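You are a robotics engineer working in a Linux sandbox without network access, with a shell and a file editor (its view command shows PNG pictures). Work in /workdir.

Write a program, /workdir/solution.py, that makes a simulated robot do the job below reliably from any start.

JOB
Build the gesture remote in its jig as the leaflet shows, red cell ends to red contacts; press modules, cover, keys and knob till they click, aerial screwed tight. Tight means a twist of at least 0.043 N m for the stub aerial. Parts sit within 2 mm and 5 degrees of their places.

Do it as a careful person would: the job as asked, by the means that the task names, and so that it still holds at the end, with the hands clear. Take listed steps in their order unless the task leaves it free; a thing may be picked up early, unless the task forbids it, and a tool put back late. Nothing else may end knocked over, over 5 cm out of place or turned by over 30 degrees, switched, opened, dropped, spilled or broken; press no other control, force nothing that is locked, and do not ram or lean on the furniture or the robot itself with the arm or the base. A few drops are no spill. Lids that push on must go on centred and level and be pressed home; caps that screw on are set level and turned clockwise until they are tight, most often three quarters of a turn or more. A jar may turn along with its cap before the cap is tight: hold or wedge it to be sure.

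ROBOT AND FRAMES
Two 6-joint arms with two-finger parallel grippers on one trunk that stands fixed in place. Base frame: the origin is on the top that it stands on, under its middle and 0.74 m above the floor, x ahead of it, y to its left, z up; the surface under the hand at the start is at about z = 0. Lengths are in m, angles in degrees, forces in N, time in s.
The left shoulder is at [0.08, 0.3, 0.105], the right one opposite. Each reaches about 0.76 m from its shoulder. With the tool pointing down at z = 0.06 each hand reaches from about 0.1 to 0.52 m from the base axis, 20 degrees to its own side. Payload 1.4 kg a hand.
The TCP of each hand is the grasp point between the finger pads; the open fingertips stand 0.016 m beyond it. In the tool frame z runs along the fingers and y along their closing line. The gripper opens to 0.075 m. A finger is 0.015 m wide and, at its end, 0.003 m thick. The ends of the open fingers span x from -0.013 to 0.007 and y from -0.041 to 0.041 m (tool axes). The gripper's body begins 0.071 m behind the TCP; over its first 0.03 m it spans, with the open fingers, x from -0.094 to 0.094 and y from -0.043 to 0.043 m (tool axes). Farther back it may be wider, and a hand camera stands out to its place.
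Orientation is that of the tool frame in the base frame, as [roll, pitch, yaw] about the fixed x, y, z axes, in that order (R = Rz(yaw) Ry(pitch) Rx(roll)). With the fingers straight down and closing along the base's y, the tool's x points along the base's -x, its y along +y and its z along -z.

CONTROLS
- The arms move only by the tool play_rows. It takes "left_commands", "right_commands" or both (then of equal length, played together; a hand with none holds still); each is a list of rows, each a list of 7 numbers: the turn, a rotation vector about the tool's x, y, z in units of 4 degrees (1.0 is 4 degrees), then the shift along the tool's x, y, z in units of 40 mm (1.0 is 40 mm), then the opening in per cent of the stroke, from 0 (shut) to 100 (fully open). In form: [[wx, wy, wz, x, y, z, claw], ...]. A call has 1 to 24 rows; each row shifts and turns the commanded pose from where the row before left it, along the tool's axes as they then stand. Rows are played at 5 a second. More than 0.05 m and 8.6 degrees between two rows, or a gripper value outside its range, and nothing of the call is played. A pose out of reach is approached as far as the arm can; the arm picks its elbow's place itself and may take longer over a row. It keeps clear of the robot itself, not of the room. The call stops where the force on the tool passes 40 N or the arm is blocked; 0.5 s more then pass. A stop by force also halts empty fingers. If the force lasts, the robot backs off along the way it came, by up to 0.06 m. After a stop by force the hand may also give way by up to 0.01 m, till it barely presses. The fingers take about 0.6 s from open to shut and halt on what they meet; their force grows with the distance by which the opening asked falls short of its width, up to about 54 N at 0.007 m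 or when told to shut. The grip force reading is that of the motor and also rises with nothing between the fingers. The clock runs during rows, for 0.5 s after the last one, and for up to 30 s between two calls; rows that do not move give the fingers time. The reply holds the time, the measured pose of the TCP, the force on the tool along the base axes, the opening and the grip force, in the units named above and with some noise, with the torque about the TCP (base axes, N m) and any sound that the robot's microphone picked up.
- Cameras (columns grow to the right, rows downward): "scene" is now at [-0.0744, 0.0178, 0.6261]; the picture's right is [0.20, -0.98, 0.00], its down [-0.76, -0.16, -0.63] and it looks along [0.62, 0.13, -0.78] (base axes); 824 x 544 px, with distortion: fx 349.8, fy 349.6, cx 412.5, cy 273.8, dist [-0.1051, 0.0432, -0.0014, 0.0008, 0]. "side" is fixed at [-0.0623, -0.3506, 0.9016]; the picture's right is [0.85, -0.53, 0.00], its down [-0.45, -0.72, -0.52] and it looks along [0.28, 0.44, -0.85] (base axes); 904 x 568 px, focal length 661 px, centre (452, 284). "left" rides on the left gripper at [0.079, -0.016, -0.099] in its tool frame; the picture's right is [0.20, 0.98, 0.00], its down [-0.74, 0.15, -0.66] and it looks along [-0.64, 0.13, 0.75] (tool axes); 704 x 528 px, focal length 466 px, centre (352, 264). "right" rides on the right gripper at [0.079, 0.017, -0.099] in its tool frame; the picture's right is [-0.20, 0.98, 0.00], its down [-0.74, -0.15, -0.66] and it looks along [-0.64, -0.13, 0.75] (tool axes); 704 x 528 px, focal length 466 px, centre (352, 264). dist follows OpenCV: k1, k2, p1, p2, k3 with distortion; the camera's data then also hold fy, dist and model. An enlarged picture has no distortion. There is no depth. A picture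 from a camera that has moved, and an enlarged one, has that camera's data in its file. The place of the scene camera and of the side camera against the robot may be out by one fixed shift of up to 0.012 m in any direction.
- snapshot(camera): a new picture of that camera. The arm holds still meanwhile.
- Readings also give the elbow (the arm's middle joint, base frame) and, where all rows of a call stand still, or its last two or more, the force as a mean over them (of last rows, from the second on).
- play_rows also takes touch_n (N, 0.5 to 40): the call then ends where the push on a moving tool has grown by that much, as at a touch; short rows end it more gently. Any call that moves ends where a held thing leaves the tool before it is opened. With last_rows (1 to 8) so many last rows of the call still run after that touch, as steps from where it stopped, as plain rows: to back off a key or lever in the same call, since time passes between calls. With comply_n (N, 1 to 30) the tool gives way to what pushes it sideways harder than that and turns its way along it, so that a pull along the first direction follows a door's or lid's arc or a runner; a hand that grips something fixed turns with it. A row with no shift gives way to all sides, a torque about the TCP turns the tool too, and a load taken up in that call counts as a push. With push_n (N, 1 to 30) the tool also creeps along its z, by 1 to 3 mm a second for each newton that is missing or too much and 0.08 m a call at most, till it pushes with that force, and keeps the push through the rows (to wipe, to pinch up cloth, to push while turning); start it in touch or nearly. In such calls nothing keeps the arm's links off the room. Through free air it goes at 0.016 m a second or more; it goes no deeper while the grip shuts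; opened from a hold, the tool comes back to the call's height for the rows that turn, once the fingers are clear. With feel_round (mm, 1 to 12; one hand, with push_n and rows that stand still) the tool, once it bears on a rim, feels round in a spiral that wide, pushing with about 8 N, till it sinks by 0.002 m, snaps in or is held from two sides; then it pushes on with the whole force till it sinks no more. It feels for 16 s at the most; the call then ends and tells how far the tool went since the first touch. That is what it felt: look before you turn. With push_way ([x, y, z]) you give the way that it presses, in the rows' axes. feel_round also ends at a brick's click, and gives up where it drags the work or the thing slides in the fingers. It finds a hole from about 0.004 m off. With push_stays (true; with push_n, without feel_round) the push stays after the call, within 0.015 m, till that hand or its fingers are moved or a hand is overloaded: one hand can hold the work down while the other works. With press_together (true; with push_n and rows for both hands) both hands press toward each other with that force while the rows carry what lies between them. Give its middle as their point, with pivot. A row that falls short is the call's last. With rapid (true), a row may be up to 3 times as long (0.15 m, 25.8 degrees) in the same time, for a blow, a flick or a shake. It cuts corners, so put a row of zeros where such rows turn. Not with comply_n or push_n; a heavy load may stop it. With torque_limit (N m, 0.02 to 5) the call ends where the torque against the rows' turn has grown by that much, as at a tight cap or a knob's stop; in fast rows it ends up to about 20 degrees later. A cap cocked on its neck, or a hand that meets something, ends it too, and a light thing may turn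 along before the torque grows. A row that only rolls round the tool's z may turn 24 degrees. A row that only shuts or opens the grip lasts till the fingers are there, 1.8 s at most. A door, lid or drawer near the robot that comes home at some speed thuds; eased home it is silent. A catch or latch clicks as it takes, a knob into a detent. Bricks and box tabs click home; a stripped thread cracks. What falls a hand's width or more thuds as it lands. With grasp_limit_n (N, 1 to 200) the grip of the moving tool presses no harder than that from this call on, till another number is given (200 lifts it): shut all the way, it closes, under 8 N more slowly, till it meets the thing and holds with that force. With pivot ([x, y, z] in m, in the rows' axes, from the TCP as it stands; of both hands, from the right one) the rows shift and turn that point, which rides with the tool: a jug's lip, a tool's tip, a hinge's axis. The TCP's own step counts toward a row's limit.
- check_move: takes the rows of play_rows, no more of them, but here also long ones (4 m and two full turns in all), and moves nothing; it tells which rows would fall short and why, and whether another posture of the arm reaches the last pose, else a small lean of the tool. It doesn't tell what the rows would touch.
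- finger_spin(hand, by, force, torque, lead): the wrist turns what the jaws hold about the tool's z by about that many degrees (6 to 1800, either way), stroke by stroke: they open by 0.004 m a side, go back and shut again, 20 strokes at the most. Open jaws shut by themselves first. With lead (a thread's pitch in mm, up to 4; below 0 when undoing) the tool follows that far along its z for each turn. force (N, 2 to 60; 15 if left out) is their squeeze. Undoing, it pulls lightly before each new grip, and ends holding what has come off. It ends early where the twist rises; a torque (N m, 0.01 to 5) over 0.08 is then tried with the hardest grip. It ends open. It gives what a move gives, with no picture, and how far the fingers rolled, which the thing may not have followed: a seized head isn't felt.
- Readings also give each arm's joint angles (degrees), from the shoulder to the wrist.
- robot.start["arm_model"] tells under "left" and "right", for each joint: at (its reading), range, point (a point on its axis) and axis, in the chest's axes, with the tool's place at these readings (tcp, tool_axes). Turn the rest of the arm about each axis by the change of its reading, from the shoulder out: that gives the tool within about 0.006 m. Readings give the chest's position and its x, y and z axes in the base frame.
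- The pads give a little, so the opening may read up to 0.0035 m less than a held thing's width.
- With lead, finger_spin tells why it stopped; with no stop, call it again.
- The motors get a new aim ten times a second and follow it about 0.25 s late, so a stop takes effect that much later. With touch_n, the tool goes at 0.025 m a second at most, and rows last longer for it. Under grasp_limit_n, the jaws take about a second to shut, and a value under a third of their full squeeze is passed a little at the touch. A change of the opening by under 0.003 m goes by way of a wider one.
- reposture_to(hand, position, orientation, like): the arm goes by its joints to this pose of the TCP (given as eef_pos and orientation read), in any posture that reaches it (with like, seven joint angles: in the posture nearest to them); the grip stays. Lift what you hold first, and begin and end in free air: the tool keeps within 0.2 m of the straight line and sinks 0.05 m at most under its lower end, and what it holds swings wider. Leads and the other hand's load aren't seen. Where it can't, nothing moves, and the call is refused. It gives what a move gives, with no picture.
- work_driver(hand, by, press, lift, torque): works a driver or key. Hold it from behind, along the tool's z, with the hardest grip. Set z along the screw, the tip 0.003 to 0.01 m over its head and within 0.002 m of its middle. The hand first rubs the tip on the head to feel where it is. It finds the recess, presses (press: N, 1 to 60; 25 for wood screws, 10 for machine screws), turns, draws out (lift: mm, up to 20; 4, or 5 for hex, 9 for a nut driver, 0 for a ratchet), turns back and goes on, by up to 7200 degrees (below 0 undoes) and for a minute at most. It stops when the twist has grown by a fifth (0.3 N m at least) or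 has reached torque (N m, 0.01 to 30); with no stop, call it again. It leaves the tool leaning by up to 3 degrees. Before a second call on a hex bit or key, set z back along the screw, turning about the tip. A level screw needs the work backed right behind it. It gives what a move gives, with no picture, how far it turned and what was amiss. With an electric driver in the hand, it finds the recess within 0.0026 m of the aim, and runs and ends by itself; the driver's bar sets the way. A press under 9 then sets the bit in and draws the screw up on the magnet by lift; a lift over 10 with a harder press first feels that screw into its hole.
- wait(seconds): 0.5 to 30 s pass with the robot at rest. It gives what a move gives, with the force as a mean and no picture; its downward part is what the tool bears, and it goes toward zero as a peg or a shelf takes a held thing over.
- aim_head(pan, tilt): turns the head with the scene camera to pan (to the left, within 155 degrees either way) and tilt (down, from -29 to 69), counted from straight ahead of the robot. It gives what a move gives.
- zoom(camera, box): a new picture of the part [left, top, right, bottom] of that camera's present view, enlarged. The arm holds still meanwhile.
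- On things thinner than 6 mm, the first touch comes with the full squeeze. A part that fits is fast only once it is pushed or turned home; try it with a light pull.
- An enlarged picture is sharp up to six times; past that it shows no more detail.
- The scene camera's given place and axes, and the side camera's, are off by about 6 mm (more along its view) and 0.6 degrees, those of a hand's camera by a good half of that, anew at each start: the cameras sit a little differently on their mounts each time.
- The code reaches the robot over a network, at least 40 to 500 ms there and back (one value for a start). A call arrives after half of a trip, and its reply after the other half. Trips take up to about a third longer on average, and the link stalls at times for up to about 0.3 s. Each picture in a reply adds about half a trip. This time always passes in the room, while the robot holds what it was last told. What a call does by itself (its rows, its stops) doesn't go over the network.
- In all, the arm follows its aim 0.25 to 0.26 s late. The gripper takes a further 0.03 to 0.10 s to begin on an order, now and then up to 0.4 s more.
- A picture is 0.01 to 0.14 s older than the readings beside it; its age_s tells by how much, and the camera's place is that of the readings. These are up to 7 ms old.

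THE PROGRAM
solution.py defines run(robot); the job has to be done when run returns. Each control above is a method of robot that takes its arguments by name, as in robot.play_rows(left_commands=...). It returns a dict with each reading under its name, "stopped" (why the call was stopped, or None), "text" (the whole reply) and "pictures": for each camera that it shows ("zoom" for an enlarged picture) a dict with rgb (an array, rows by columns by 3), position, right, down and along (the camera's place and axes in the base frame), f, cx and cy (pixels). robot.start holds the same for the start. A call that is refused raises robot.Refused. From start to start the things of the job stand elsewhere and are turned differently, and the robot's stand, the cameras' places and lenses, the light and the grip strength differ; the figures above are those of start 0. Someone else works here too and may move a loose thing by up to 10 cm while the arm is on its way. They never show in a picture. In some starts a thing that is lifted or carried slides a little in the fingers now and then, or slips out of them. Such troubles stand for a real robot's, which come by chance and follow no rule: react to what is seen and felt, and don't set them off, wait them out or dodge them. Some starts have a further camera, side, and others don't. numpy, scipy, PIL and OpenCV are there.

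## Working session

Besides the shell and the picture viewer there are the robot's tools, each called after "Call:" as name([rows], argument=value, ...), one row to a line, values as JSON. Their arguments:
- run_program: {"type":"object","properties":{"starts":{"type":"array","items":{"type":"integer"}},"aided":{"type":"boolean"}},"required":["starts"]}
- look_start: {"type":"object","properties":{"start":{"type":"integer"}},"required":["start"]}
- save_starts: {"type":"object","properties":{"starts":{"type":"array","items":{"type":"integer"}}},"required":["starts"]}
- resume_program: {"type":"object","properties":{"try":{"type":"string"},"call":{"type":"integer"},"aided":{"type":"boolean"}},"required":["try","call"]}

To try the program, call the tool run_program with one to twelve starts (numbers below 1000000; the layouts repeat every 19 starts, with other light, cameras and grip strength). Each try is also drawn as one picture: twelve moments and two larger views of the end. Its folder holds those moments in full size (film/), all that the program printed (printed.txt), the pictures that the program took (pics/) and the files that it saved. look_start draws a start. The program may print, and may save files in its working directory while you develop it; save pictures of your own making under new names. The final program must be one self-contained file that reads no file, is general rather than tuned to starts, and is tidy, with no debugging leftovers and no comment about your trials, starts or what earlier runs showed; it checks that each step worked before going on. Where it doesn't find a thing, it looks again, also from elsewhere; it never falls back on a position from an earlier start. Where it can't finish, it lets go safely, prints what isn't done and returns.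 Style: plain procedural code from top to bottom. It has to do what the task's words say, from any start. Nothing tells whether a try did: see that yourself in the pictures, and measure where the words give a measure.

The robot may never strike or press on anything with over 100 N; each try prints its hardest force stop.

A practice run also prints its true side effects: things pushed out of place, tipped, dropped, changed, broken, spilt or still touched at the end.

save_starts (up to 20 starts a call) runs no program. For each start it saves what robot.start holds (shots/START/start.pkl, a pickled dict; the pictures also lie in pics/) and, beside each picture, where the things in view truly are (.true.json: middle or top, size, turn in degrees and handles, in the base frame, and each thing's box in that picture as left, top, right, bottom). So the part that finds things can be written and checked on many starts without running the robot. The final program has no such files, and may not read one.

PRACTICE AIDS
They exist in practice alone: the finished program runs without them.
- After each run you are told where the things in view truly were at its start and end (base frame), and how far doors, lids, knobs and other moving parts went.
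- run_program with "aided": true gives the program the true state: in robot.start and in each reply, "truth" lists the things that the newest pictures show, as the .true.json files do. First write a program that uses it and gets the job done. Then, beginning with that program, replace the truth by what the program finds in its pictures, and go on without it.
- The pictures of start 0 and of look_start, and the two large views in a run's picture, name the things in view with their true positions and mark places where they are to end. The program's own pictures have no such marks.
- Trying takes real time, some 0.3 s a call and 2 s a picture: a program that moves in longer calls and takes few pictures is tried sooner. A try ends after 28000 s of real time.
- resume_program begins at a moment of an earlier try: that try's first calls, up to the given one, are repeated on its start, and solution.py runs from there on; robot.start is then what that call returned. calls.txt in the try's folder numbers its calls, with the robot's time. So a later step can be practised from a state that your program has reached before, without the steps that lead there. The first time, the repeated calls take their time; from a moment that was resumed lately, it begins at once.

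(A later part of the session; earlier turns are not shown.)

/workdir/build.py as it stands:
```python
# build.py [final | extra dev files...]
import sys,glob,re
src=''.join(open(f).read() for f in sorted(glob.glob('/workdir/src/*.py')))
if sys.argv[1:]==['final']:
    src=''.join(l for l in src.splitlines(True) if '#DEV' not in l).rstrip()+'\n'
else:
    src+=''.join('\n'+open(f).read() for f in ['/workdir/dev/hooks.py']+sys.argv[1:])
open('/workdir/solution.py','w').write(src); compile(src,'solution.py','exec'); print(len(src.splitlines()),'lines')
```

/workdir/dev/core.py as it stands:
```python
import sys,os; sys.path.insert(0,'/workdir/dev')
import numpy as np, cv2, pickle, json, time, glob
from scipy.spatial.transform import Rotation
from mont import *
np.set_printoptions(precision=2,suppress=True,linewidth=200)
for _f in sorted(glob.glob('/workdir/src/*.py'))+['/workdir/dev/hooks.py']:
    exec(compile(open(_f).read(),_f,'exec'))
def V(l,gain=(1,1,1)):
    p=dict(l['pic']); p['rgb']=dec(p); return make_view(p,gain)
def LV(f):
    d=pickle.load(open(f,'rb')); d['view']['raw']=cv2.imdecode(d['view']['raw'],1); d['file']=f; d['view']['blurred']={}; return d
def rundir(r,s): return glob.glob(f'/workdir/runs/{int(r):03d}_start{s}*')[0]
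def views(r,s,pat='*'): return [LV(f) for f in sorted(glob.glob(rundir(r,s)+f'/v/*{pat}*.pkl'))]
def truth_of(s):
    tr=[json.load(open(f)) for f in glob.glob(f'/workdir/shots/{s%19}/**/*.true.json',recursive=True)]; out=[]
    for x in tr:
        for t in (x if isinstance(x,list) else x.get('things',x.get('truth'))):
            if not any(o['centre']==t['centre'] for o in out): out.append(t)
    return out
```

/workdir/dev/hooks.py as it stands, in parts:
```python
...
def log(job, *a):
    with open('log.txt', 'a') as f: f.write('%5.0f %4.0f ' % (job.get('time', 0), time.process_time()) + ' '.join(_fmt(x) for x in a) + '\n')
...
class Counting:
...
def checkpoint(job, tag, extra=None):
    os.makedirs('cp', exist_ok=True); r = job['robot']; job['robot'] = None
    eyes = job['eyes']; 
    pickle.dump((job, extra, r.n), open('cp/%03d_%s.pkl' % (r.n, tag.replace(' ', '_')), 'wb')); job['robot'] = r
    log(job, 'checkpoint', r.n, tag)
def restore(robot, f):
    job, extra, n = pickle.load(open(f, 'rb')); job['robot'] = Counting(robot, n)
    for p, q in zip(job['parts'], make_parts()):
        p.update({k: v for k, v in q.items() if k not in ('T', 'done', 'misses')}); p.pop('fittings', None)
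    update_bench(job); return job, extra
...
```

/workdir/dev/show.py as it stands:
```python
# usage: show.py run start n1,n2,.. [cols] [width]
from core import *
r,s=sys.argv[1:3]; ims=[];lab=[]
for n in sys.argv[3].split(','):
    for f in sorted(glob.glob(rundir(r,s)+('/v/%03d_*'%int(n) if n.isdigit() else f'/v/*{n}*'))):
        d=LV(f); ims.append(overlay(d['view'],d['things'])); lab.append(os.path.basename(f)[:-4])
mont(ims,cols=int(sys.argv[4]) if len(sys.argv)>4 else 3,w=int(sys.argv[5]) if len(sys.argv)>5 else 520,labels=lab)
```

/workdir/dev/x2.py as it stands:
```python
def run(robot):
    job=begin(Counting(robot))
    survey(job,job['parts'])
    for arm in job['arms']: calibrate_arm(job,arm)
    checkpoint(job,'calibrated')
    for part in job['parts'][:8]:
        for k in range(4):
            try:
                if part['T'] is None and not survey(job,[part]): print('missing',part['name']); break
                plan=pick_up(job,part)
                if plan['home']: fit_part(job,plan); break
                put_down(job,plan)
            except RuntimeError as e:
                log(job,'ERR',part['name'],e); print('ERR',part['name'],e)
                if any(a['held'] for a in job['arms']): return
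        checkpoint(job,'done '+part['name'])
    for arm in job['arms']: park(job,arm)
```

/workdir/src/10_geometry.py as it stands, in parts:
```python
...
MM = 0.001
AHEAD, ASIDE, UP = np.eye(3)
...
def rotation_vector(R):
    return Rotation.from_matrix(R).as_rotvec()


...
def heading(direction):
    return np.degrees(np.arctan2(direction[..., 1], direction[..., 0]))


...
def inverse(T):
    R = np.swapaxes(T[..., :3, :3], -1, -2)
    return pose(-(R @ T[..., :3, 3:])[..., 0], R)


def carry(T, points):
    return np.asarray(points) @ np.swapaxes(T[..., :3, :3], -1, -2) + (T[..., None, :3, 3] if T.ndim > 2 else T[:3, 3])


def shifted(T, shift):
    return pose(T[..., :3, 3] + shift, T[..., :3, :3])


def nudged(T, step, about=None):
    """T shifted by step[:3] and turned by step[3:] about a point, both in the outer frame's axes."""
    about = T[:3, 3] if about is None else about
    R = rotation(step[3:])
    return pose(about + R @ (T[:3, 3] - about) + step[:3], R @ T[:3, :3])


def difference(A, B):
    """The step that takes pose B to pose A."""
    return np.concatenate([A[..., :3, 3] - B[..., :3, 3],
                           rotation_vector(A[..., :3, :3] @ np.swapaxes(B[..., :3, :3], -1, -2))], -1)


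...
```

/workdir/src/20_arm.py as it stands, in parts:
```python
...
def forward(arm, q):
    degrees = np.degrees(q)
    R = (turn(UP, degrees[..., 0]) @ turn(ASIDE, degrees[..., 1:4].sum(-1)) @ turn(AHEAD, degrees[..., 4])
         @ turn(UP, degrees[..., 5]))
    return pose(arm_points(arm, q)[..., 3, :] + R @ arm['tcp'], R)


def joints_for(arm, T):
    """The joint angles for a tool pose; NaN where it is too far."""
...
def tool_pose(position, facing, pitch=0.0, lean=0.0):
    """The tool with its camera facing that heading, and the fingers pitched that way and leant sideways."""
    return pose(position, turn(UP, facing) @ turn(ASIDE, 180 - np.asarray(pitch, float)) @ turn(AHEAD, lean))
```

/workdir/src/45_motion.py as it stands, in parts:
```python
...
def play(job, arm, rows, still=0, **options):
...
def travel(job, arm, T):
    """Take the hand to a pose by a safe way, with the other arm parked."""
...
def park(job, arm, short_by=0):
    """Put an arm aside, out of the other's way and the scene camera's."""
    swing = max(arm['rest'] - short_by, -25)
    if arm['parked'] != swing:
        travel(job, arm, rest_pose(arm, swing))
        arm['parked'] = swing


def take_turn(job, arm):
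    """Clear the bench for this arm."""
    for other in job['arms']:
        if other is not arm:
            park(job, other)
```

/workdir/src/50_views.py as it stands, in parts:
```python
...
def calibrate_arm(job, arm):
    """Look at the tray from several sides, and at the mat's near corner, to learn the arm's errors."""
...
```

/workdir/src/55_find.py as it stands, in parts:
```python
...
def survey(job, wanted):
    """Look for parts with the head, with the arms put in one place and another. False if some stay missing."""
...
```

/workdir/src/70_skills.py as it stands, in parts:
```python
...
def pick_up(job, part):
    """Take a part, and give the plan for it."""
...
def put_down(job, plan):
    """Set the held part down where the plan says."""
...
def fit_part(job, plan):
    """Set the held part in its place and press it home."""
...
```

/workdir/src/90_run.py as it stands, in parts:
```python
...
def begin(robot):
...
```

Call:
run_program(starts=[0,8], aided=true)

```text
start 0: the program crashed; ended at 184 s after 97 calls; force stops 0; side effects: rm case is still touched; rm cell0 is still touched; picture: runs/006_start0/film.png
truly, at the start (base frame, m): red-tipped cell middle [0.148, 0.19, 0.007], turned 166.0 degrees; red-tipped cell middle [0.273, 0.256, 0.025], turned 97.0 degrees; red-tipped cell middle [0.213, 0.564, 0.007], turned -173.0 degrees; main board middle [0.44, 0.375, 0.043], turned -90.0 degrees; tilt module middle [0.229, -0.246, 0.006], turned -22.0 degrees; screen module middle [0.483, 0.044, 0.025], turned 98.0 degrees; radio module middle [0.19, -0.113, 0.007], turned 111.0 degrees; buzzer middle [0.348, 0.417, 0.025], turned 110.0 degrees; remote cover middle [0.403, -0.147, 0.036], turned 0.0 degrees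; blue key cap middle [0.161, -0.164, 0.006], turned -3.0 degrees; purple key cap middle [0.213, 0.234, 0.024], turned -155.0 degrees; yellow key cap middle [0.211, -0.159, 0.024], turned 48.0 degrees; green key cap middle [0.145, 0.004, 0.006], turned -137.0 degrees; red key cap middle [0.262, 0.047, 0.024], turned -23.0 degrees; white key cap middle [0.156, 0.121, 0.006], turned 164.0 degrees; speed knob middle [0.171, 0.235, 0.008], turned 62.0 degrees
truly, at the end (base frame, m): red-tipped cell middle [0.377, 0.16, 0.031], turned -90.0 degrees; red-tipped cell middle [0.273, 0.256, 0.025], turned 97.0 degrees; red-tipped cell middle [0.213, 0.564, 0.007], turned -173.0 degrees; main board middle [0.44, 0.375, 0.043], turned -90.0 degrees; tilt module middle [0.229, -0.246, 0.006], turned -22.0 degrees; screen module middle [0.483, 0.044, 0.025], turned 98.0 degrees; radio module middle [0.19, -0.113, 0.007], turned 111.0 degrees; buzzer middle [0.348, 0.417, 0.025], turned 110.0 degrees; remote cover middle [0.403, -0.147, 0.036], turned 0.0 degrees; blue key cap middle [0.161, -0.164, 0.006], turned -3.0 degrees; purple key cap middle [0.213, 0.234, 0.024], turned -155.0 degrees; yellow key cap middle [0.211, -0.159, 0.024], turned 48.0 degrees; green key cap middle [0.145, 0.004, 0.006], turned -137.0 degrees; red key cap middle [0.262, 0.047, 0.024], turned -23.0 degrees; white key cap middle [0.156, 0.121, 0.006], turned 164.0 degrees; speed knob middle [0.171, 0.235, 0.008], turned 62.0 degrees
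Traceback (most recent call last):
  File "solution.py", line 1928, in run
    if plan['home']: fit_part(job,plan); break
                     ~~~~~~~~^^^^^^^^^^
  File "solution.py", line 1812, in fit_part
    peek(job, arm, 'lowered')  #DEV
    ~~~~^^^^^^^^^^^^^^^^^^^^^
  File "solution.py", line 1910, in peek
    log_truth(job, part)
    ~~~~~~~~~^^^^^^^^^^^
  File "solution.py", line 1913, in log_truth
    ts = [t for t in job['robot'].last.get('truth', []) if tname(t) == part['name']]
                                                           ^^^^^
NameError: name 'tname' is not defined. Did you mean: 'time'?

start 8: the program crashed; ended at 153 s after 75 calls; force stops 0; side effects: rm cell2 is still touched; picture: runs/006_start8/film.png
truly, at the start (base frame, m): red-tipped cell middle [0.241, 0.341, 0.025], turned 178.0 degrees; red-tipped cell middle [0.161, -0.096, 0.007], turned 165.0 degrees; red-tipped cell middle [0.376, -0.134, 0.025], turned -70.0 degrees; main board middle [0.44, 0.225, 0.043], turned -90.0 degrees; tilt module middle [0.505, 0.08, 0.024], turned -69.0 degrees; screen module middle [0.438, -0.036, 0.025], turned 97.0 degrees; radio module middle [0.204, -0.368, 0.007], turned 111.0 degrees; buzzer middle [0.358, 0.329, 0.025], turned 82.0 degrees; remote cover middle [0.402, -0.342, 0.034], turned 131.0 degrees; blue key cap middle [0.242, -0.034, 0.024], turned 19.0 degrees; purple key cap middle [0.224, -0.173, 0.024], turned -25.0 degrees; yellow key cap middle [0.487, -0.218, 0.024], turned 105.0 degrees; green key cap middle [0.285, -0.343, 0.006], turned 148.0 degrees; red key cap middle [0.485, -0.142, 0.024], turned 123.0 degrees; white key cap middle [0.176, -0.06, 0.006], turned -168.0 degrees; speed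 knob middle [0.369, 0.294, 0.026], turned -81.0 degrees
truly, at the end (base frame, m): red-tipped cell middle [0.241, 0.341, 0.025], turned 178.0 degrees; red-tipped cell middle [0.161, -0.096, 0.007], turned 165.0 degrees; red-tipped cell middle [0.379, 0.01, 0.033], turned -90.0 degrees; main board middle [0.44, 0.225, 0.043], turned -90.0 degrees; tilt module middle [0.505, 0.08, 0.024], turned -68.0 degrees; screen module middle [0.438, -0.036, 0.025], turned 97.0 degrees; radio module middle [0.204, -0.368, 0.007], turned 111.0 degrees; buzzer middle [0.358, 0.329, 0.025], turned 82.0 degrees; remote cover middle [0.402, -0.342, 0.034], turned 131.0 degrees; blue key cap middle [0.242, -0.034, 0.024], turned 19.0 degrees; purple key cap middle [0.224, -0.173, 0.024], turned -25.0 degrees; yellow key cap middle [0.487, -0.218, 0.024], turned 105.0 degrees; green key cap middle [0.285, -0.343, 0.006], turned 148.0 degrees; red key cap middle [0.485, -0.142, 0.024], turned 123.0 degrees; white key cap middle [0.176, -0.06, 0.006], turned -168.0 degrees; speed knob middle [0.369, 0.294, 0.026], turned -80.0 degrees
Traceback (most recent call last):
  File "solution.py", line 1928, in run
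    if plan['home']: fit_part(job,plan); break
                     ~~~~~~~~^^^^^^^^^^
  File "solution.py", line 1812, in fit_part
    peek(job, arm, 'lowered')  #DEV
    ~~~~^^^^^^^^^^^^^^^^^^^^^
  File "solution.py", line 1910, in peek
    log_truth(job, part)
    ~~~~~~~~~^^^^^^^^^^^
  File "solution.py", line 1913, in log_truth
    ts = [t for t in job['robot'].last.get('truth', []) if tname(t) == part['name']]
                                                           ^^^^^
NameError: name 'tname' is not defined. Did you mean: 'time'?
```

```bash
cd /workdir; cat >> dev/hooks.py <<'E'
NAMES={'red-tipped cell':'cell','main board':'board','remote cover':'cover','speed knob':'knob'}
def tname(t): return NAMES.get(t['name'],t['name'].replace(' cap',''))
E
cat >> build.py <<'E'
import dis,builtins,types
g={'__name__':'x'}; exec(compile(src,'solution.py','exec'),g); used=set()
def walk(c):
    for i in dis.get_instructions(c):
        if i.opname in('LOAD_GLOBAL','LOAD_NAME'):
            used.add(i.argval)
            if i.opname=='LOAD_GLOBAL' and i.argval not in g and not hasattr(builtins,i.argval): print('UNDEFINED',i.argval,'in',c.co_name)
    for k in c.co_consts:
        if isinstance(k,types.CodeType): walk(k)
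walk(compile(src,'solution.py','exec'))
if sys.argv[1:]==['final']: print('unused:',[k for k in g if k not in used and not k.startswith('__') and k!='run'])
E
cat > lg <<'E'
#!/bin/bash
# lg RUN START [tail n] [pattern]
grep -v '  search\|  view' $(ls -d /workdir/runs/$(printf %03d $1)_start$2 /workdir/runs/$(printf %03d $1)_start$2_* 2>/dev/null | head -1)/log.txt | grep -E "${4:-.}" | tail -${3:-40} | cut -c1-${W:-190}
E
chmod +x lg; python build.py dev/x2.py; ./lg 6 0 75; ./lg 6 8 22
```

```text
1936 lines
    0    1 bench 0.60 [334.8 171.3 21.0] -89.63
   14    2 bench 0.66 [336.3 172.1 18.6] -89.71
   14    3 found cover [393.1 -134.3 32.5] 0.31 0.80 0.83
   14    4 found board [427.1 388.6 40.6] 0.26 0.53 0.77
   14    4 found aerial [260.3 466.3 58.4] 0.22 0.90 0.83
   14    4 found buzzer [333.6 429.1 25.1] 0.11 0.85 0.84
   14    5 found screen module [470.2 57.4 24.7] 0.63 0.64 0.71
   14    5 found knob [157.7 246.0 8.2] 0.08 0.77 0.85
   14    6 found purple key [199.7 245.2 24.0] 0.23 0.72 0.84
   14    7 found cell [135.4 201.3 6.4] 11.13 0.70 0.81
   14    7 found white key [143.2 132.0 6.1] 0.36 0.64 0.85
   14    8 found tilt module [218.6 -233.6 4.9] 1.42 0.70 0.82
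   14    8 found yellow key [199.5 -146.5 24.0] 0.08 0.72 0.77
   14    8 found blue key [149.8 -151.8 6.0] 0.19 0.76 0.71
   14   10 found cell [197.9 575.8 6.5] 11.30 0.61 0.77
   14   11 found red key [249.4 59.0 24.0] 0.11 0.68 0.78
   14   12 found cell [258.0 267.1 27.8] 5.99 0.65 0.84
   14   13 found green key [132.9 15.5 6.1] 0.06 0.51 0.59
   14   14 found radio module [178.3 -100.8 6.6] 0.44 0.42 0.68
   40   14 fingers left 0.47 [2.2 -0.3 2.2 -0.1 0.2 0.2]
   40   15 locate left 0.74 [-11.7 15.3 -0.2 2.3 0.3 -1.0]
   45   15 fingers left 0.51 [2.4 -0.5 2.1 -0.3 0.2 0.0]
   45   16 locate left 0.71 [-0.3 0.7 -0.7 0.2 0.5 0.0]
   50   16 fingers left 0.44 [2.2 -0.2 2.2 -0.1 0.2 0.3]
   50   17 locate left 0.69 [-1.0 0.8 1.8 -0.2 -0.6 -0.5]
   55   17 fingers left 0.52 [2.6 -0.5 1.4 -0.4 0.1 -0.0]
   55   18 locate left 0.72 [-0.5 0.2 -0.1 0.1 -0.4 0.5]
   60   18 fingers left 0.54 [2.4 -0.3 1.3 -0.1 0.0 0.2]
   60   19 locate left 0.68 [0.7 -0.2 -0.5 0.0 0.3 -0.2]
   60   19 errors [-0.1 -0.2 0.5 0.4 -0.7 0.3 -0.5 0.7 -0.2 0.0 -0.2 -0.0 -0.3 0.2 -0.7 -0.6 -0.7 -0.0 0.4 0.8]
   81   19 fingers right 0.42 [1.9 -2.7 -1.3 -0.1 0.2 0.0]
   81   21 locate right 0.76 [-10.5 6.9 -7.1 -2.6 0.0 -1.5]
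   86   21 fingers right 0.55 [2.1 -2.8 -2.0 0.3 0.0 0.5]
   86   22 locate right 0.74 [-2.7 0.6 1.1 -0.1 -0.5 -0.5]
   91   22 fingers right 0.54 [2.2 -2.7 -2.7 0.2 0.1 0.3]
   91   23 locate right 0.68 [1.3 0.3 -0.2 -0.3 0.2 0.7]
   97   23 fingers right 0.55 [2.4 -2.7 -3.0 0.4 -0.1 0.5]
   97   24 locate right 0.70 [-0.5 0.4 0.6 0.1 0.0 -0.1]
  102   25 fingers right 0.55 [2.2 -2.8 -3.0 0.2 0.0 0.2]
  102   26 locate right 0.67 [0.5 0.2 -2.1 -0.2 0.4 0.3]
  102   26 errors [0.1 -0.1 0.3 0.6 0.5 0.7 -0.4 0.9 -0.4 -0.9 -1.0 0.0 -0.5 0.3 1.2 0.2 0.3 0.0 -0.0 0.1]
  102   26 checkpoint 53 calibrated
  102   27 plan cell left 7.36 False tilt 7.47 470.47 116.88
  124   28 locate left 0.00 [1.5 0.0 1.1 -0.2 -0.1 0.3]
  124   28 look cell (0.62 0.67) [-3.2 0.2 0.6] 10.86 0.10
  124   29 plan cell left 6.52 False tilt 9.97 4.39 2.46
  130   29   reply left 2 {'touch_n': 10}   F [-0.5 0.3 1.8] w 24.0
  130   29 down [-0.4 -0.2 -0.6 0.0 0.2 0.1]
  131   29   reply left 3 {'grasp_limit_n': 25}   F [0.2 0.0 -0.1] w 13.2
  131   29 grip 14.00 13.20 [-0.3 -0.1 -0.7 -0.0 -0.0 0.3]
  142   29 in hand cell 0.35 [0.9 -0.3 -1.3 -0.1 1.3 -0.1] w 13.20
  145   29   reply left 2 {'touch_n': 6} stopped in row 2 (left hand): the force on the tool changed by as much as was asked; the commanded pose now lies on the row's line, as far along as t
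  148   29 locate left 0.63 [1.0 0.0 -0.5 0.1 -0.0 0.2]
  148   30 look cell (0.63 0.79) [-0.5 0.5 -1.8] 0.65 19.12
  148   30 plan cell left 3.64 True tilt 0.65 11.26 179.92
  159   30 locate left 0.93 [-0.3 -0.0 0.1 0.1 0.1 -0.4]
  159   30 look cell (0.70 0.75) [-1.4 -0.6 1.3] 1.20 19.21
  159   30 plan cell left 3.17 True tilt 0.83 3.44 1.76
  164   30   reply left 2 {'touch_n': 10}   F [0.9 -1.3 1.4] w 24.3
  164   30 down [0.5 -0.5 2.0 -0.2 -0.5 0.0]
  167   30   reply left 3 {'grasp_limit_n': 25}   F [-3.2 4.9 -0.3] w 13.0
  167   30 grip 14.00 13.00 [1.2 -1.2 -0.8 -0.0 -0.2 0.1]
  174   30 locate left 0.71 [0.6 1.0 0.8 -0.0 0.0 0.2]
  174   31 in hand cell 0.49 [0.7 -0.3 0.5 0.5 -1.3 0.4] w 13.00
  174   31 aim [-0.1 3.1 9.0 -1.2 0.1 -0.1]
  177   31 locate left 0.70 [0.3 -0.2 -0.5 -0.1 0.0 -0.1]
  177   31 in hand cell 0.46 [-0.0 0.0 0.0 0.8 0.0 -0.2] w 13.00
  177   31 aim [0.7 -0.6 -0.8 -0.3 -0.2 0.1]
  181   31 over [-0.1 0.8 16.0 0.2 0.1 0.1]
  181   31 checkpoint 95 over cell
  183   31   reply left 6 {'touch_n': 8}   F [1.1 -0.7 5.4] w 13.0
  183   31 lowered [-0.8 1.3 3.0 0.4 0.4 0.1]
  117   27 fingers right 0.44 [1.8 3.2 -1.1 -0.3 0.0 -0.1]
  117   28 locate right 0.51 [1.2 -3.2 0.9 0.4 0.0 -0.0]
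  117   28 errors [-0.3 -0.0 -0.1 -0.7 0.1 -0.8 -1.8 0.3 -0.2 -1.0 -0.5 -0.1 -0.5 1.1 0.3 -0.0 -0.0 -0.3 0.2 0.6]
  117   28 checkpoint 53 calibrated
  117   28 plan cell right 8.73 True tilt 8.73 151.41 130.29
  128   28 locate right 0.71 [0.2 0.7 -0.5 0.3 -0.0 -0.0]
  128   29 look cell (0.54 0.56) [7.3 -2.6 -9.6] 0.17 18.45
  128   29 plan cell right 7.98 True tilt 9.91 11.95 1.18
  134   29   reply right 2 {'touch_n': 10}   F [1.1 0.4 0.7] w 23.8
  134   29 down [-1.2 -1.5 -0.5 0.1 0.1 -0.1]
  137   29   reply right 3 {'grasp_limit_n': 25}   F [2.2 0.1 1.0] w 13.2
  137   29 grip 14.00 13.20 [1.0 0.9 0.2 0.2 -0.2 0.1]
  142   29 locate right 0.69 [0.4 0.1 -0.0 -0.0 -0.0 -0.2]
  142   29 in hand cell 0.50 [0.4 0.4 -1.1 -0.5 0.7 -0.3] w 13.00
  142   29 aim [1.2 0.4 9.8 -0.8 -0.4 0.0]
  145   30 locate right 0.69 [-1.2 1.3 -0.2 -0.1 -0.0 0.2]
  145   30 in hand cell 0.50 [-0.1 0.0 0.1 -0.6 -0.1 0.1] w 13.00
  145   30 aim [0.3 0.4 -0.2 -0.5 -0.1 -0.3]
  150   30 over [-0.8 -0.0 16.7 0.3 -0.2 -0.3]
  150   30 checkpoint 73 over cell
  152   30   reply right 6 {'touch_n': 8}   F [-0.1 -0.2 1.5] w 13.0
  152   30 lowered [-0.1 -0.5 4.5 0.1 0.1 0.1]
```

```bash
cd /workdir; cat > dev/x2.py <<'E'
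def work(job,parts):
    for part in parts:
        if part['done']: continue
        for k in range(4):
            try:
                if part['T'] is None and not survey(job,[part]): print('missing',part['name']); break
                plan=pick_up(job,part)
                if plan['home']: fit_part(job,plan); break
                put_down(job,plan)
            except RuntimeError as e:
                log(job,'ERR',part['name'],e); print('ERR',part['name'],e)
                if any(a['held'] for a in job['arms']): return
        checkpoint(job,'done '+part['name'])
def run(robot):
    job=begin(Counting(robot))
    survey(job,job['parts'])
    for arm in job['arms']: calibrate_arm(job,arm)
    checkpoint(job,'calibrated')
    work(job,job['parts'][:9])
    for arm in job['arms']: park(job,arm)
E
python build.py dev/x2.py; python dev/show.py 6 0 look,aim,hand,lowered 4 420; grep -n 'stopped in row' runs/006_start0/log.txt | head -2 | cut -c1-700
```

```text
1939 lines
108:  145   29   reply left 2 {'touch_n': 6} stopped in row 2 (left hand): the force on the tool changed by as much as was asked; the commanded pose now lies on the row's line, as far along as the tool got {'stopped in row 2 (left hand)': "the force on the tool changed by as much as was asked; the commanded pose now lies on the row's line, as far along as the tool got"} F [-0.7 0.9 1.5] w 13.2
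```

View /tmp/a.png

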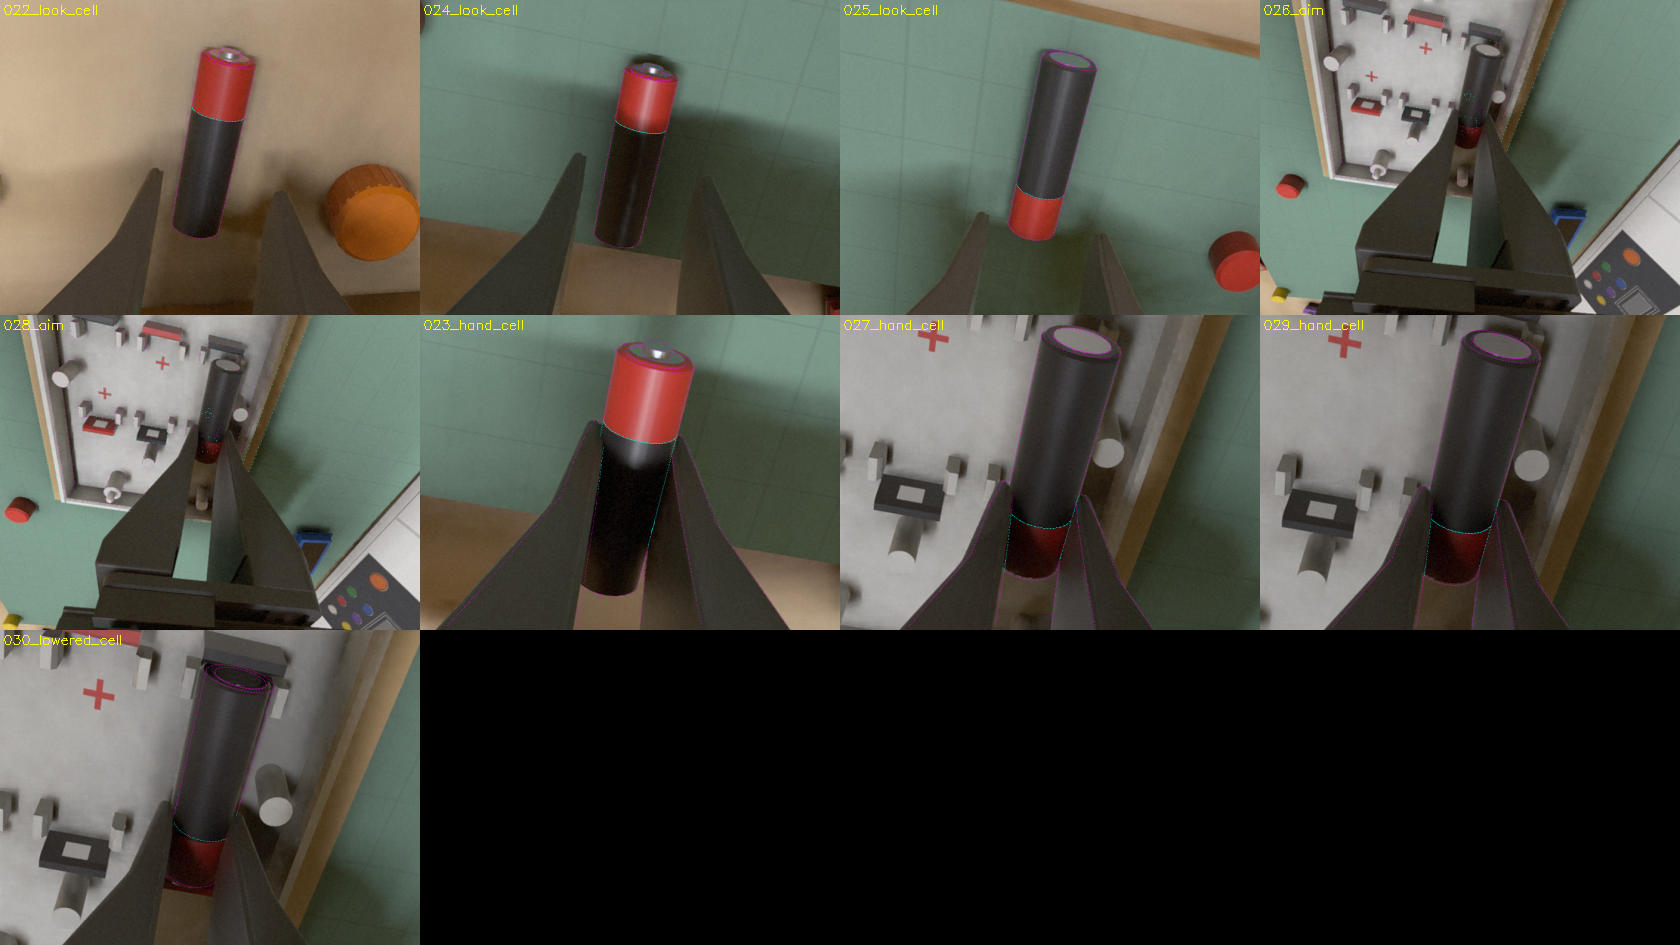

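Call:
run_program(starts=[0,8], aided=true)

```text
start 0: the program ran to its end; ended at 673 s after 400 calls; force stops 0; side effects: none; picture: runs/007_start0/film.png
truly, at the start (base frame, m): red-tipped cell middle [0.148, 0.19, 0.007], turned 166.0 degrees; red-tipped cell middle [0.273, 0.256, 0.025], turned 97.0 degrees; red-tipped cell middle [0.213, 0.564, 0.007], turned -173.0 degrees; main board middle [0.44, 0.375, 0.043], turned -90.0 degrees; tilt module middle [0.229, -0.246, 0.006], turned -22.0 degrees; screen module middle [0.483, 0.044, 0.025], turned 98.0 degrees; radio module middle [0.19, -0.113, 0.007], turned 111.0 degrees; buzzer middle [0.348, 0.417, 0.025], turned 110.0 degrees; remote cover middle [0.403, -0.147, 0.036], turned 0.0 degrees; blue key cap middle [0.161, -0.164, 0.006], turned -3.0 degrees; purple key cap middle [0.213, 0.234, 0.024], turned -155.0 degrees; yellow key cap middle [0.211, -0.159, 0.024], turned 48.0 degrees; green key cap middle [0.145, 0.004, 0.006], turned -137.0 degrees; red key cap middle [0.262, 0.047, 0.024], turned -23.0 degrees; white key cap middle [0.156, 0.121, 0.006], turned 164.0 degrees; speed knob middle [0.171, 0.235, 0.008], turned 62.0 degrees
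truly, at the end (base frame, m): red-tipped cell middle [0.379, 0.16, 0.028], turned -90.0 degrees; red-tipped cell middle [0.323, 0.16, 0.028], turned -90.0 degrees; main board middle [0.351, 0.16, 0.052], turned -90.0 degrees; tilt module middle [0.381, 0.205, 0.049], turned -87.0 degrees; screen module middle [0.379, 0.16, 0.046], turned 90.0 degrees; radio module middle [0.38, 0.117, 0.046], turned -91.0 degrees; buzzer middle [0.331, 0.193, 0.046], turned 90.0 degrees; remote cover middle [0.351, 0.16, 0.049], turned -90.0 degrees; blue key cap middle [0.161, -0.164, 0.006], turned -3.0 degrees; purple key cap middle [0.213, 0.234, 0.024], turned -155.0 degrees; yellow key cap middle [0.211, -0.159, 0.024], turned 48.0 degrees; green key cap middle [0.145, 0.004, 0.006], turned -137.0 degrees; red key cap middle [0.262, 0.047, 0.024], turned -23.0 degrees; white key cap middle [0.156, 0.121, 0.006], turned 164.0 degrees; speed knob middle [0.171, 0.235, 0.008], turned 62.0 degrees; stub aerial middle [0.275, 0.455, 0.059], turned -90.0 degrees

start 8: the program ran to its end; ended at 645 s after 346 calls; force stops 0; side effects: none; picture: runs/007_start8/film.png
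truly, at the start (base frame, m): red-tipped cell middle [0.241, 0.341, 0.025], turned 178.0 degrees; red-tipped cell middle [0.161, -0.096, 0.007], turned 165.0 degrees; red-tipped cell middle [0.376, -0.134, 0.025], turned -70.0 degrees; main board middle [0.44, 0.225, 0.043], turned -90.0 degrees; tilt module middle [0.505, 0.08, 0.024], turned -69.0 degrees; screen module middle [0.438, -0.036, 0.025], turned 97.0 degrees; radio module middle [0.204, -0.368, 0.007], turned 111.0 degrees; buzzer middle [0.358, 0.329, 0.025], turned 82.0 degrees; remote cover middle [0.402, -0.342, 0.034], turned 131.0 degrees; blue key cap middle [0.242, -0.034, 0.024], turned 19.0 degrees; purple key cap middle [0.224, -0.173, 0.024], turned -25.0 degrees; yellow key cap middle [0.487, -0.218, 0.024], turned 105.0 degrees; green key cap middle [0.285, -0.343, 0.006], turned 148.0 degrees; red key cap middle [0.485, -0.142, 0.024], turned 123.0 degrees; white key cap middle [0.176, -0.06, 0.006], turned -168.0 degrees; speed knob middle [0.369, 0.294, 0.026], turned -81.0 degrees
truly, at the end (base frame, m): red-tipped cell middle [0.35, 0.011, 0.028], turned 90.0 degrees; red-tipped cell middle [0.322, 0.011, 0.028], turned -90.0 degrees; red-tipped cell middle [0.378, 0.011, 0.028], turned -90.0 degrees; main board middle [0.35, 0.01, 0.052], turned -90.0 degrees; tilt module middle [0.38, 0.055, 0.045], turned -91.0 degrees; screen module middle [0.37, 0.01, 0.046], turned 90.0 degrees; radio module middle [0.38, -0.033, 0.045], turned -90.0 degrees; buzzer middle [0.337, 0.054, 0.046], turned -19.0 degrees; remote cover middle [0.351, 0.012, 0.053], turned -90.0 degrees; blue key cap middle [0.242, -0.034, 0.024], turned 19.0 degrees; purple key cap middle [0.224, -0.173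, 0.024], turned -25.0 degrees; yellow key cap middle [0.487, -0.218, 0.024], turned 105.0 degrees; green key cap middle [0.285, -0.343, 0.006], turned 148.0 degrees; red key cap middle [0.485, -0.142, 0.024], turned 123.0 degrees; white key cap middle [0.176, -0.06, 0.006], turned -168.0 degrees; speed knob middle [0.369, 0.294, 0.026], turned -81.0 degrees
```

```bash
cd /workdir; W=330 ./lg 7 0 400 'over|lowered|push|felt|truth|ERR|sound' | grep -v checkpoint | sed "s/'push_way': '[^']*'//" | cut -c1-300
```

```text
   14    3 found cover [393.1 -134.3 32.5] 0.32 0.79 0.83
  184   30 over [0.4 0.1 15.6 0.2 -0.0 0.2]
  186   30 lowered [-0.9 2.5 5.5 0.7 -0.0 0.3]
  186   30    truth cell [12.3 -11.3 6.6] yaw -89.00 tilt 19 z [3.0 31.0]
  189   30   reply left 10 {'push_n': 6, }   F [-1.4 0.5 4.9] w 13.0
  189   30 pushed [-0.8 2.4 2.8 0.7 -0.1 0.3]
  189   30    truth cell [12.3 -11.3 5.6] yaw -89.00 tilt 19 z [1.0 30.0]
  206   30   reply left 8 {'push_n': 8, , 'feel_round': 3}  {'the left tool went since the first touch': [-0.0004, 0.0, -0.0008]} F [-2.9 1.8 6.6] w 13.0
  206   30 felt [-1.5 2.5 1.6 2.1 -1.5 0.2]
  206   30    truth cell [12.3 -10.3 5.6] yaw -89.00 tilt 19 z [2.0 30.0]
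  210   30    truth cell [11.3 -12.3 5.6] yaw -87.00 tilt 20 z [1.0 30.0]
  238   32 over [-1.0 0.2 14.9 -0.2 0.2 0.4]
  240   32 lowered [-1.4 1.8 7.1 0.6 0.3 0.2]
  240   32    truth cell [12.3 -12.3 4.6] yaw 91.00 tilt 102 z [4.0 27.0]
  243   32   reply left 10 {'push_n': 6, }   F [-0.4 -0.9 5.4] w 13.2
  243   32 pushed [-0.6 0.9 0.1 0.4 0.0 0.1]
  243   32    truth cell [12.3 -13.3 -0.4] yaw 91.00 tilt 102 z [2.0 19.0]
  246   32    truth cell [12.3 -13.3 -0.4] yaw 90.00 tilt 105 z [1.0 19.0]
  284   34 over [-0.5 0.6 15.0 0.2 -0.1 0.2]
  285   34 lowered [-0.0 0.6 4.5 0.2 0.1 0.4]
  285   34    truth cell [12.3 -13.0 2.6] yaw -89.00 tilt 18 z [3.0 22.0]
  288   34   reply left 10 {'push_n': 6, }   F [1.9 -2.4 6.3] w 13.0
  288   34 pushed [-0.1 0.7 4.5 -0.0 -0.1 0.4]
  288   34    truth cell [12.3 -13.0 2.6] yaw -89.00 tilt 18 z [3.0 22.0]
  305   34   reply left 8 {'push_n': 8, , 'feel_round': 3}  {'the left tool went since the first touch': [0.0001, 0.0001, -0.0001]} F [2.2 -3.5 11.7] w 13.0
  305   34 felt [0.0 1.3 4.1 -0.0 -0.3 0.2]
  305   34    truth cell [12.3 -13.0 2.6] yaw -89.00 tilt 18 z [3.0 22.0]
  309   34    truth cell [14.3 -12.0 -0.4] yaw -90.00 tilt 19 z [1.0 19.0]
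  333   35 over [-0.7 0.6 10.2 0.1 0.1 0.3]
  334   35 lowered [-2.0 0.7 4.9 0.4 0.2 -0.0]
  334   35    truth board [13.3 -10.2 7.6] yaw -90.00 tilt 2 z [24.0 59.0]
  337   35   reply left 10 {'push_n': 6, }   F [1.4 -1.3 7.1] w 40.5
  337   35 pushed [-1.9 0.8 4.8 0.5 0.2 -0.0]
  337   35    truth board [13.3 -10.2 7.6] yaw -90.00 tilt 2 z [24.0 59.0]
  345   35   reply left 8 {'push_n': 8, , 'feel_round': 3} stopped in row 8 (left hand): it sank and bears again, or is held from two sides; the commanded pose is now the measured one {'the left tool went since the first touch': [0.0006, -0.0035, -0.0082], 'stopped in row 8 (left hand)': 'it sank an
  345   35 felt [-1.5 -3.0 -3.2 2.5 -0.1 -0.6]
  345   35    truth board [13.3 -13.2 0.6] yaw -90.00 tilt 0 z [19.0 49.0]
  349   35    truth board [13.3 -13.2 0.6] yaw -90.00 tilt 0 z [19.0 49.0]
  371   37 over [1.6 -1.1 12.2 0.1 -0.5 -0.0]
  373   37 lowered [-0.0 -0.1 2.5 0.3 0.1 0.1]
  373   37    truth screen module [13.3 -12.4 3.6] yaw 90.00 tilt 1 z [24.0 39.0]
  376   37   reply left 10 {'push_n': 18, }  {'heard': 'snap'} F [-1.0 1.1 20.9] w 27.0
  376   37 pushed [-0.2 0.2 -2.8 0.1 -0.2 0.2]
  376   37    truth screen module [13.3 -12.4 -0.4] yaw 90.00 tilt 1 z [20.0 35.0]
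  381   37    truth screen module [13.3 -12.4 0.6] yaw 90.00 tilt 0 z [21.0 35.0]
  455   40 over [0.4 0.4 11.2 0.1 0.1 -0.2]
  457   40 lowered [-1.9 2.1 5.8 0.8 0.5 -0.2]
  457   40    truth tilt module [10.5 -11.4 5.0] yaw -92.00 tilt 3 z [26.0 39.0]
  460   40   reply left 10 {'push_n': 18, }   F [-0.4 -2.6 18.0] w 17.5
  460   40 pushed [-2.3 2.6 2.8 1.0 0.1 -0.4]
  460   40    truth tilt module [10.5 -10.4 5.0] yaw -92.00 tilt 1 z [26.0 38.0]
  477   40   reply left 8 {'push_n': 18, , 'feel_round': 3}  {'the left tool went since the first touch': [0.0001, 0.0004, 0.0002]} F [-1.1 -1.2 10.3] w 17.5
  477   40 felt [-2.0 2.8 3.7 1.4 0.4 -0.5]
  477   40    truth tilt module [10.5 -9.4 5.0] yaw -92.00 tilt 1 z [26.0 38.0]
  480   40    truth tilt module [14.5 -11.4 6.0] yaw -87.00 tilt 3 z [27.0 40.0]
  538   43 over [0.4 0.1 10.6 0.1 0.1 0.1]
  540   43 lowered [-2.2 2.0 5.9 0.4 0.3 0.1]
  540   43    truth radio module [11.1 -10.4 5.7] yaw -90.00 tilt 2 z [26.0 40.0]
  542   43   reply left 10 {'push_n': 18, }  {'heard': 'snap'} F [-1.2 -1.3 12.0] w 17.0
  542   43 pushed [-0.6 1.1 -1.7 0.6 -0.4 -0.2]
  542   43    truth radio module [13.1 -11.4 0.7] yaw -91.00 tilt 8 z [20.0 36.0]
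  547   44    truth radio module [12.1 -11.4 0.7] yaw -91.00 tilt 4 z [21.0 36.0]
  574   45 over [0.7 -0.4 11.6 -0.0 -0.3 0.1]
  575   45 lowered [-1.4 2.3 5.7 0.4 0.3 0.2]
  575   45    truth buzzer [10.5 -10.1 6.3] yaw 90.00 tilt 0 z [26.0 41.0]
  578   45   reply left 10 {'push_n': 18, }  {'heard': 'snap'} F [-1.2 -3.7 18.1] w 15.0
  578   45 pushed [0.0 1.4 -1.1 0.4 -0.4 0.1]
  578   45    truth buzzer [12.5 -11.1 0.3] yaw 90.00 tilt 0 z [21.0 35.0]
  583   45    truth buzzer [13.5 -11.1 0.3] yaw 90.00 tilt 0 z [21.0 35.0]
  583   45 plan cover right 3.80 False tilt 0.32 658.67 100.71
  599   46 look cover (0.84 0.82) [-1.9 -3.5 3.3] 0.71 16.92
  599   46 plan cover right 3.02 False tilt 0.71 3.60 0.95
  612   46 in hand cover 0.74 [1.0 -0.1 -0.1 0.1 0.6 -0.3] w 35.50
  618   47 look cover (0.82 0.81) [1.9 2.4 -2.8] 0.44 17.12
  618   47 plan cover left 0.80 True tilt 0.44 665.40 101.04
  637   47 look cover (0.76 0.78) [-0.1 -0.9 -0.7] 0.48 17.23
  637   47 plan cover left 0.01 True tilt 0.48 2.49 0.34
  650   47 in hand cover 0.68 [1.0 -0.1 -0.4 0.2 0.1 0.3] w 35.50
  653   47 in hand cover 0.66 [-0.0 -0.0 0.0 0.0 -0.0 -0.0] w 35.50
  655   47 over [0.3 -0.1 35.9 -0.0 -0.2 -0.1]
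  658   47 lowered [0.8 -0.2 3.7 -0.2 -0.4 -0.0]
  658   47    truth cover [14.3 -11.2 5.5] yaw -90.00 tilt 0 z [22.0 59.0]
  661   47   reply left 10 {'push_n': 18, }  {'heard': 'snap'} F [0.6 -2.6 16.6] w 35.5
  661   47 pushed [-0.0 0.5 -7.7 0.1 -0.6 0.1]
  661   47    truth cover [13.3 -11.2 -4.5] yaw -90.00 tilt 0 z [13.0 49.0]
  664   48    truth cover [14.3 -12.2 -4.5] yaw -90.00 tilt 0 z [14.0 49.0]
```

```bash
cd /workdir; ls runs/007_start0/cp; cat > dev/x3.py <<'E'
def run(robot):
    job,_=restore(robot,'/workdir/runs/007_start0/cp/053_calibrated.pkl'); out=[]
    for arm in job['arms']:
        take_turn(job,arm)
        p=carry(job['bench'],np.array([-20,0,75])*MM)
        travel(job,arm,tool_pose(p,heading(p-arm['foot'])-30,0 if arm['side']=='left' else 20))
        C=arm['read'].copy(); q0=joints_for(arm,C)
        def go(T,tag,still=1,n=1):
            nonlocal C
            step=difference(T,C); st=[nudged(C,step*k/n) for k in range(n+1)]; rows=[]
            for a,b in zip(st,st[1:]):
                D=inverse(a)@b; rows.append(np.r_[np.degrees(rotation_vector(D[:3,:3]))/4,D[:3,3]/.04])
            r=play(job,arm,rows,still); C=T
            out.append((arm['side'],tag,joints_for(arm,C),joints_for(arm,arm['read']),C,arm['read'].copy(),r[arm['side']+'_wrist_force'],r[arm['side']+'_joint angles']))
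        T0=C.copy()
        for z in [3,6,9,12,9,6,3,0,-3,-6,-9,-12,0,12,0,-12,0]: go(shifted(T0,z*MM*UP),'z%d'%z)
        for k in range(3): go(C,'still',4)
        for a in [.2,.4,.6,.8,1.2,1.6,2,1.8,1.6,1.4,1.2,.8,.4,0,-.4,-.8,0]: go(forward(arm,q0+np.radians(a)*np.array([1,1,-1,1,1,1])),'j%.1f'%a)
        rng=np.random.default_rng(0)
        for k in range(25): go(nudged(T0,np.r_[rng.normal(0,.002,3),rng.normal(0,.01,3)]),'r')
    pickle.dump(out,open('fr.pkl','wb'))
E
python build.py dev/x3.py
```

```text
054_calibrated.pkl
098_over_cell.pkl
108_done_cell.pkl
126_over_cell.pkl
134_done_cell.pkl
156_over_cell.pkl
166_done_cell.pkl
184_over_board.pkl
194_done_board.pkl
212_over_screen_module.pkl
220_done_screen_module.pkl
263_over_tilt_module.pkl
273_done_tilt_module.pkl
311_over_radio_module.pkl
319_done_radio_module.pkl
339_over_buzzer.pkl
347_done_buzzer.pkl
389_over_cover.pkl
397_done_cover.pkl
1940 lines
```

Call:
resume_program(try="007_start0", call=53)

```text
start 0: the program crashed; ended at 102 s after 0 calls; force stops 0; side effects: none; picture: runs/008_start0/film.png
truly, at the start (base frame, m): red-tipped cell middle [0.148, 0.19, 0.007], turned 166.0 degrees; red-tipped cell middle [0.273, 0.256, 0.025], turned 97.0 degrees; red-tipped cell middle [0.213, 0.564, 0.007], turned -173.0 degrees; main board middle [0.44, 0.375, 0.043], turned -90.0 degrees; tilt module middle [0.229, -0.246, 0.006], turned -22.0 degrees; screen module middle [0.483, 0.044, 0.025], turned 98.0 degrees; radio module middle [0.19, -0.113, 0.007], turned 111.0 degrees; buzzer middle [0.348, 0.417, 0.025], turned 110.0 degrees; remote cover middle [0.403, -0.147, 0.036], turned 0.0 degrees; blue key cap middle [0.161, -0.164, 0.006], turned -3.0 degrees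; purple key cap middle [0.213, 0.234, 0.024], turned -155.0 degrees; yellow key cap middle [0.211, -0.159, 0.024], turned 48.0 degrees; green key cap middle [0.145, 0.004, 0.006], turned -137.0 degrees; red key cap middle [0.262, 0.047, 0.024], turned -23.0 degrees; white key cap middle [0.156, 0.121, 0.006], turned 164.0 degrees; speed knob middle [0.171, 0.235, 0.008], turned 62.0 degrees
truly, at the end (base frame, m): red-tipped cell middle [0.148, 0.19, 0.007], turned 166.0 degrees; red-tipped cell middle [0.273, 0.256, 0.025], turned 97.0 degrees; red-tipped cell middle [0.213, 0.564, 0.007], turned -173.0 degrees; main board middle [0.44, 0.375, 0.043], turned -90.0 degrees; screen module middle [0.483, 0.044, 0.025], turned 98.0 degrees; radio module middle [0.19, -0.113, 0.007], turned 111.0 degrees; buzzer middle [0.348, 0.417, 0.025], turned 110.0 degrees; remote cover middle [0.403, -0.147, 0.036], turned 0.0 degrees; blue key cap middle [0.161, -0.164, 0.006], turned -3.0 degrees; purple key cap middle [0.213, 0.234, 0.024], turned -155.0 degrees; yellow key cap middle [0.211, -0.159, 0.024], turned 48.0 degrees; green key cap middle [0.145, 0.004, 0.006], turned -137.0 degrees; red key cap middle [0.262, 0.047, 0.024], turned -23.0 degrees; white key cap middle [0.156, 0.121, 0.006], turned 164.0 degrees; speed knob middle [0.171, 0.235, 0.008], turned 62.0 degrees; stub aerial middle [0.275, 0.455, 0.059], turned -90.0 degrees
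Traceback (most recent call last):
  File "solution.py", line 1921, in run
    job,_=restore(robot,'/workdir/runs/007_start0/cp/053_calibrated.pkl'); out=[]
          ~~~~~~~^^^^^^^^^^^^^^^^^^^^^^^^^^^^^^^^^^^^^^^^^^^^^^^^^^^^^^^^
  File "solution.py", line 1902, in restore
    job, extra, n = pickle.load(open(f, 'rb')); job['robot'] = Counting(robot, n)
                                ~~~~^^^^^^^^^
FileNotFoundError: [Errno 2] No such file or directory: '/workdir/runs/007_start0/cp/053_calibrated.pkl'
```

```bash
cd /workdir; sed -i 's/053_cal/054_cal/' dev/x3.py; python build.py dev/x3.py; python dev/show.py 7 0 felt,released 5 340
```

```text
1940 lines
```

Call:
resume_program(try="007_start0", call=54)

```text
start 0: the program crashed; ended at 198 s after 71 calls; force stops 0; side effects: none; picture: runs/009_start0/film.png
truly, at the start (base frame, m): red-tipped cell middle [0.148, 0.19, 0.007], turned 166.0 degrees; red-tipped cell middle [0.273, 0.256, 0.025], turned 97.0 degrees; red-tipped cell middle [0.213, 0.564, 0.007], turned -173.0 degrees; main board middle [0.44, 0.375, 0.043], turned -90.0 degrees; tilt module middle [0.229, -0.246, 0.006], turned -22.0 degrees; screen module middle [0.483, 0.044, 0.025], turned 98.0 degrees; radio module middle [0.19, -0.113, 0.007], turned 111.0 degrees; buzzer middle [0.348, 0.417, 0.025], turned 110.0 degrees; remote cover middle [0.403, -0.147, 0.036], turned 0.0 degrees; blue key cap middle [0.161, -0.164, 0.006], turned -3.0 degrees; purple key cap middle [0.213, 0.234, 0.024], turned -155.0 degrees; yellow key cap middle [0.211, -0.159, 0.024], turned 48.0 degrees; green key cap middle [0.145, 0.004, 0.006], turned -137.0 degrees; red key cap middle [0.262, 0.047, 0.024], turned -23.0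 degrees; white key cap middle [0.156, 0.121, 0.006], turned 164.0 degrees; speed knob middle [0.171, 0.235, 0.008], turned 62.0 degrees
truly, at the end (base frame, m): red-tipped cell middle [0.148, 0.19, 0.007], turned 166.0 degrees; red-tipped cell middle [0.273, 0.256, 0.025], turned 97.0 degrees; red-tipped cell middle [0.213, 0.564, 0.007], turned -173.0 degrees; main board middle [0.44, 0.375, 0.043], turned -90.0 degrees; tilt module middle [0.229, -0.246, 0.006], turned -22.0 degrees; screen module middle [0.483, 0.044, 0.025], turned 98.0 degrees; radio module middle [0.19, -0.113, 0.007], turned 111.0 degrees; buzzer middle [0.348, 0.417, 0.025], turned 110.0 degrees; remote cover middle [0.403, -0.147, 0.036], turned 0.0 degrees; blue key cap middle [0.161, -0.164, 0.006], turned -3.0 degrees; purple key cap middle [0.213, 0.234, 0.024], turned -155.0 degrees; yellow key cap middle [0.211, -0.159, 0.024], turned 48.0 degrees; green key cap middle [0.145, 0.004, 0.006], turned -137.0 degrees; red key cap middle [0.262, 0.047, 0.024], turned -23.0 degrees; white key cap middle [0.156, 0.121, 0.006], turned 164.0 degrees; speed knob middle [0.171, 0.235, 0.008], turned 62.0 degrees
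Traceback (most recent call last):
  File "solution.py", line 1925, in run
    travel(job,arm,tool_pose(p,heading(p-arm['foot'])-30,0 if arm['side']=='left' else 20))
    ~~~~~~^^^^^^^^^^^^^^^^^^^^^^^^^^^^^^^^^^^^^^^^^^^^^^^^^^^^^^^^^^^^^^^^^^^^^^^^^^^^^^^^^
  File "solution.py", line 999, in travel
    goal = joints_for(arm, command_for(arm, T))
                           ~~~~~~~~~~~^^^^^^^^
  File "solution.py", line 897, in command_for
    raise RuntimeError('a pose is out of reach')
RuntimeError: a pose is out of reach
```

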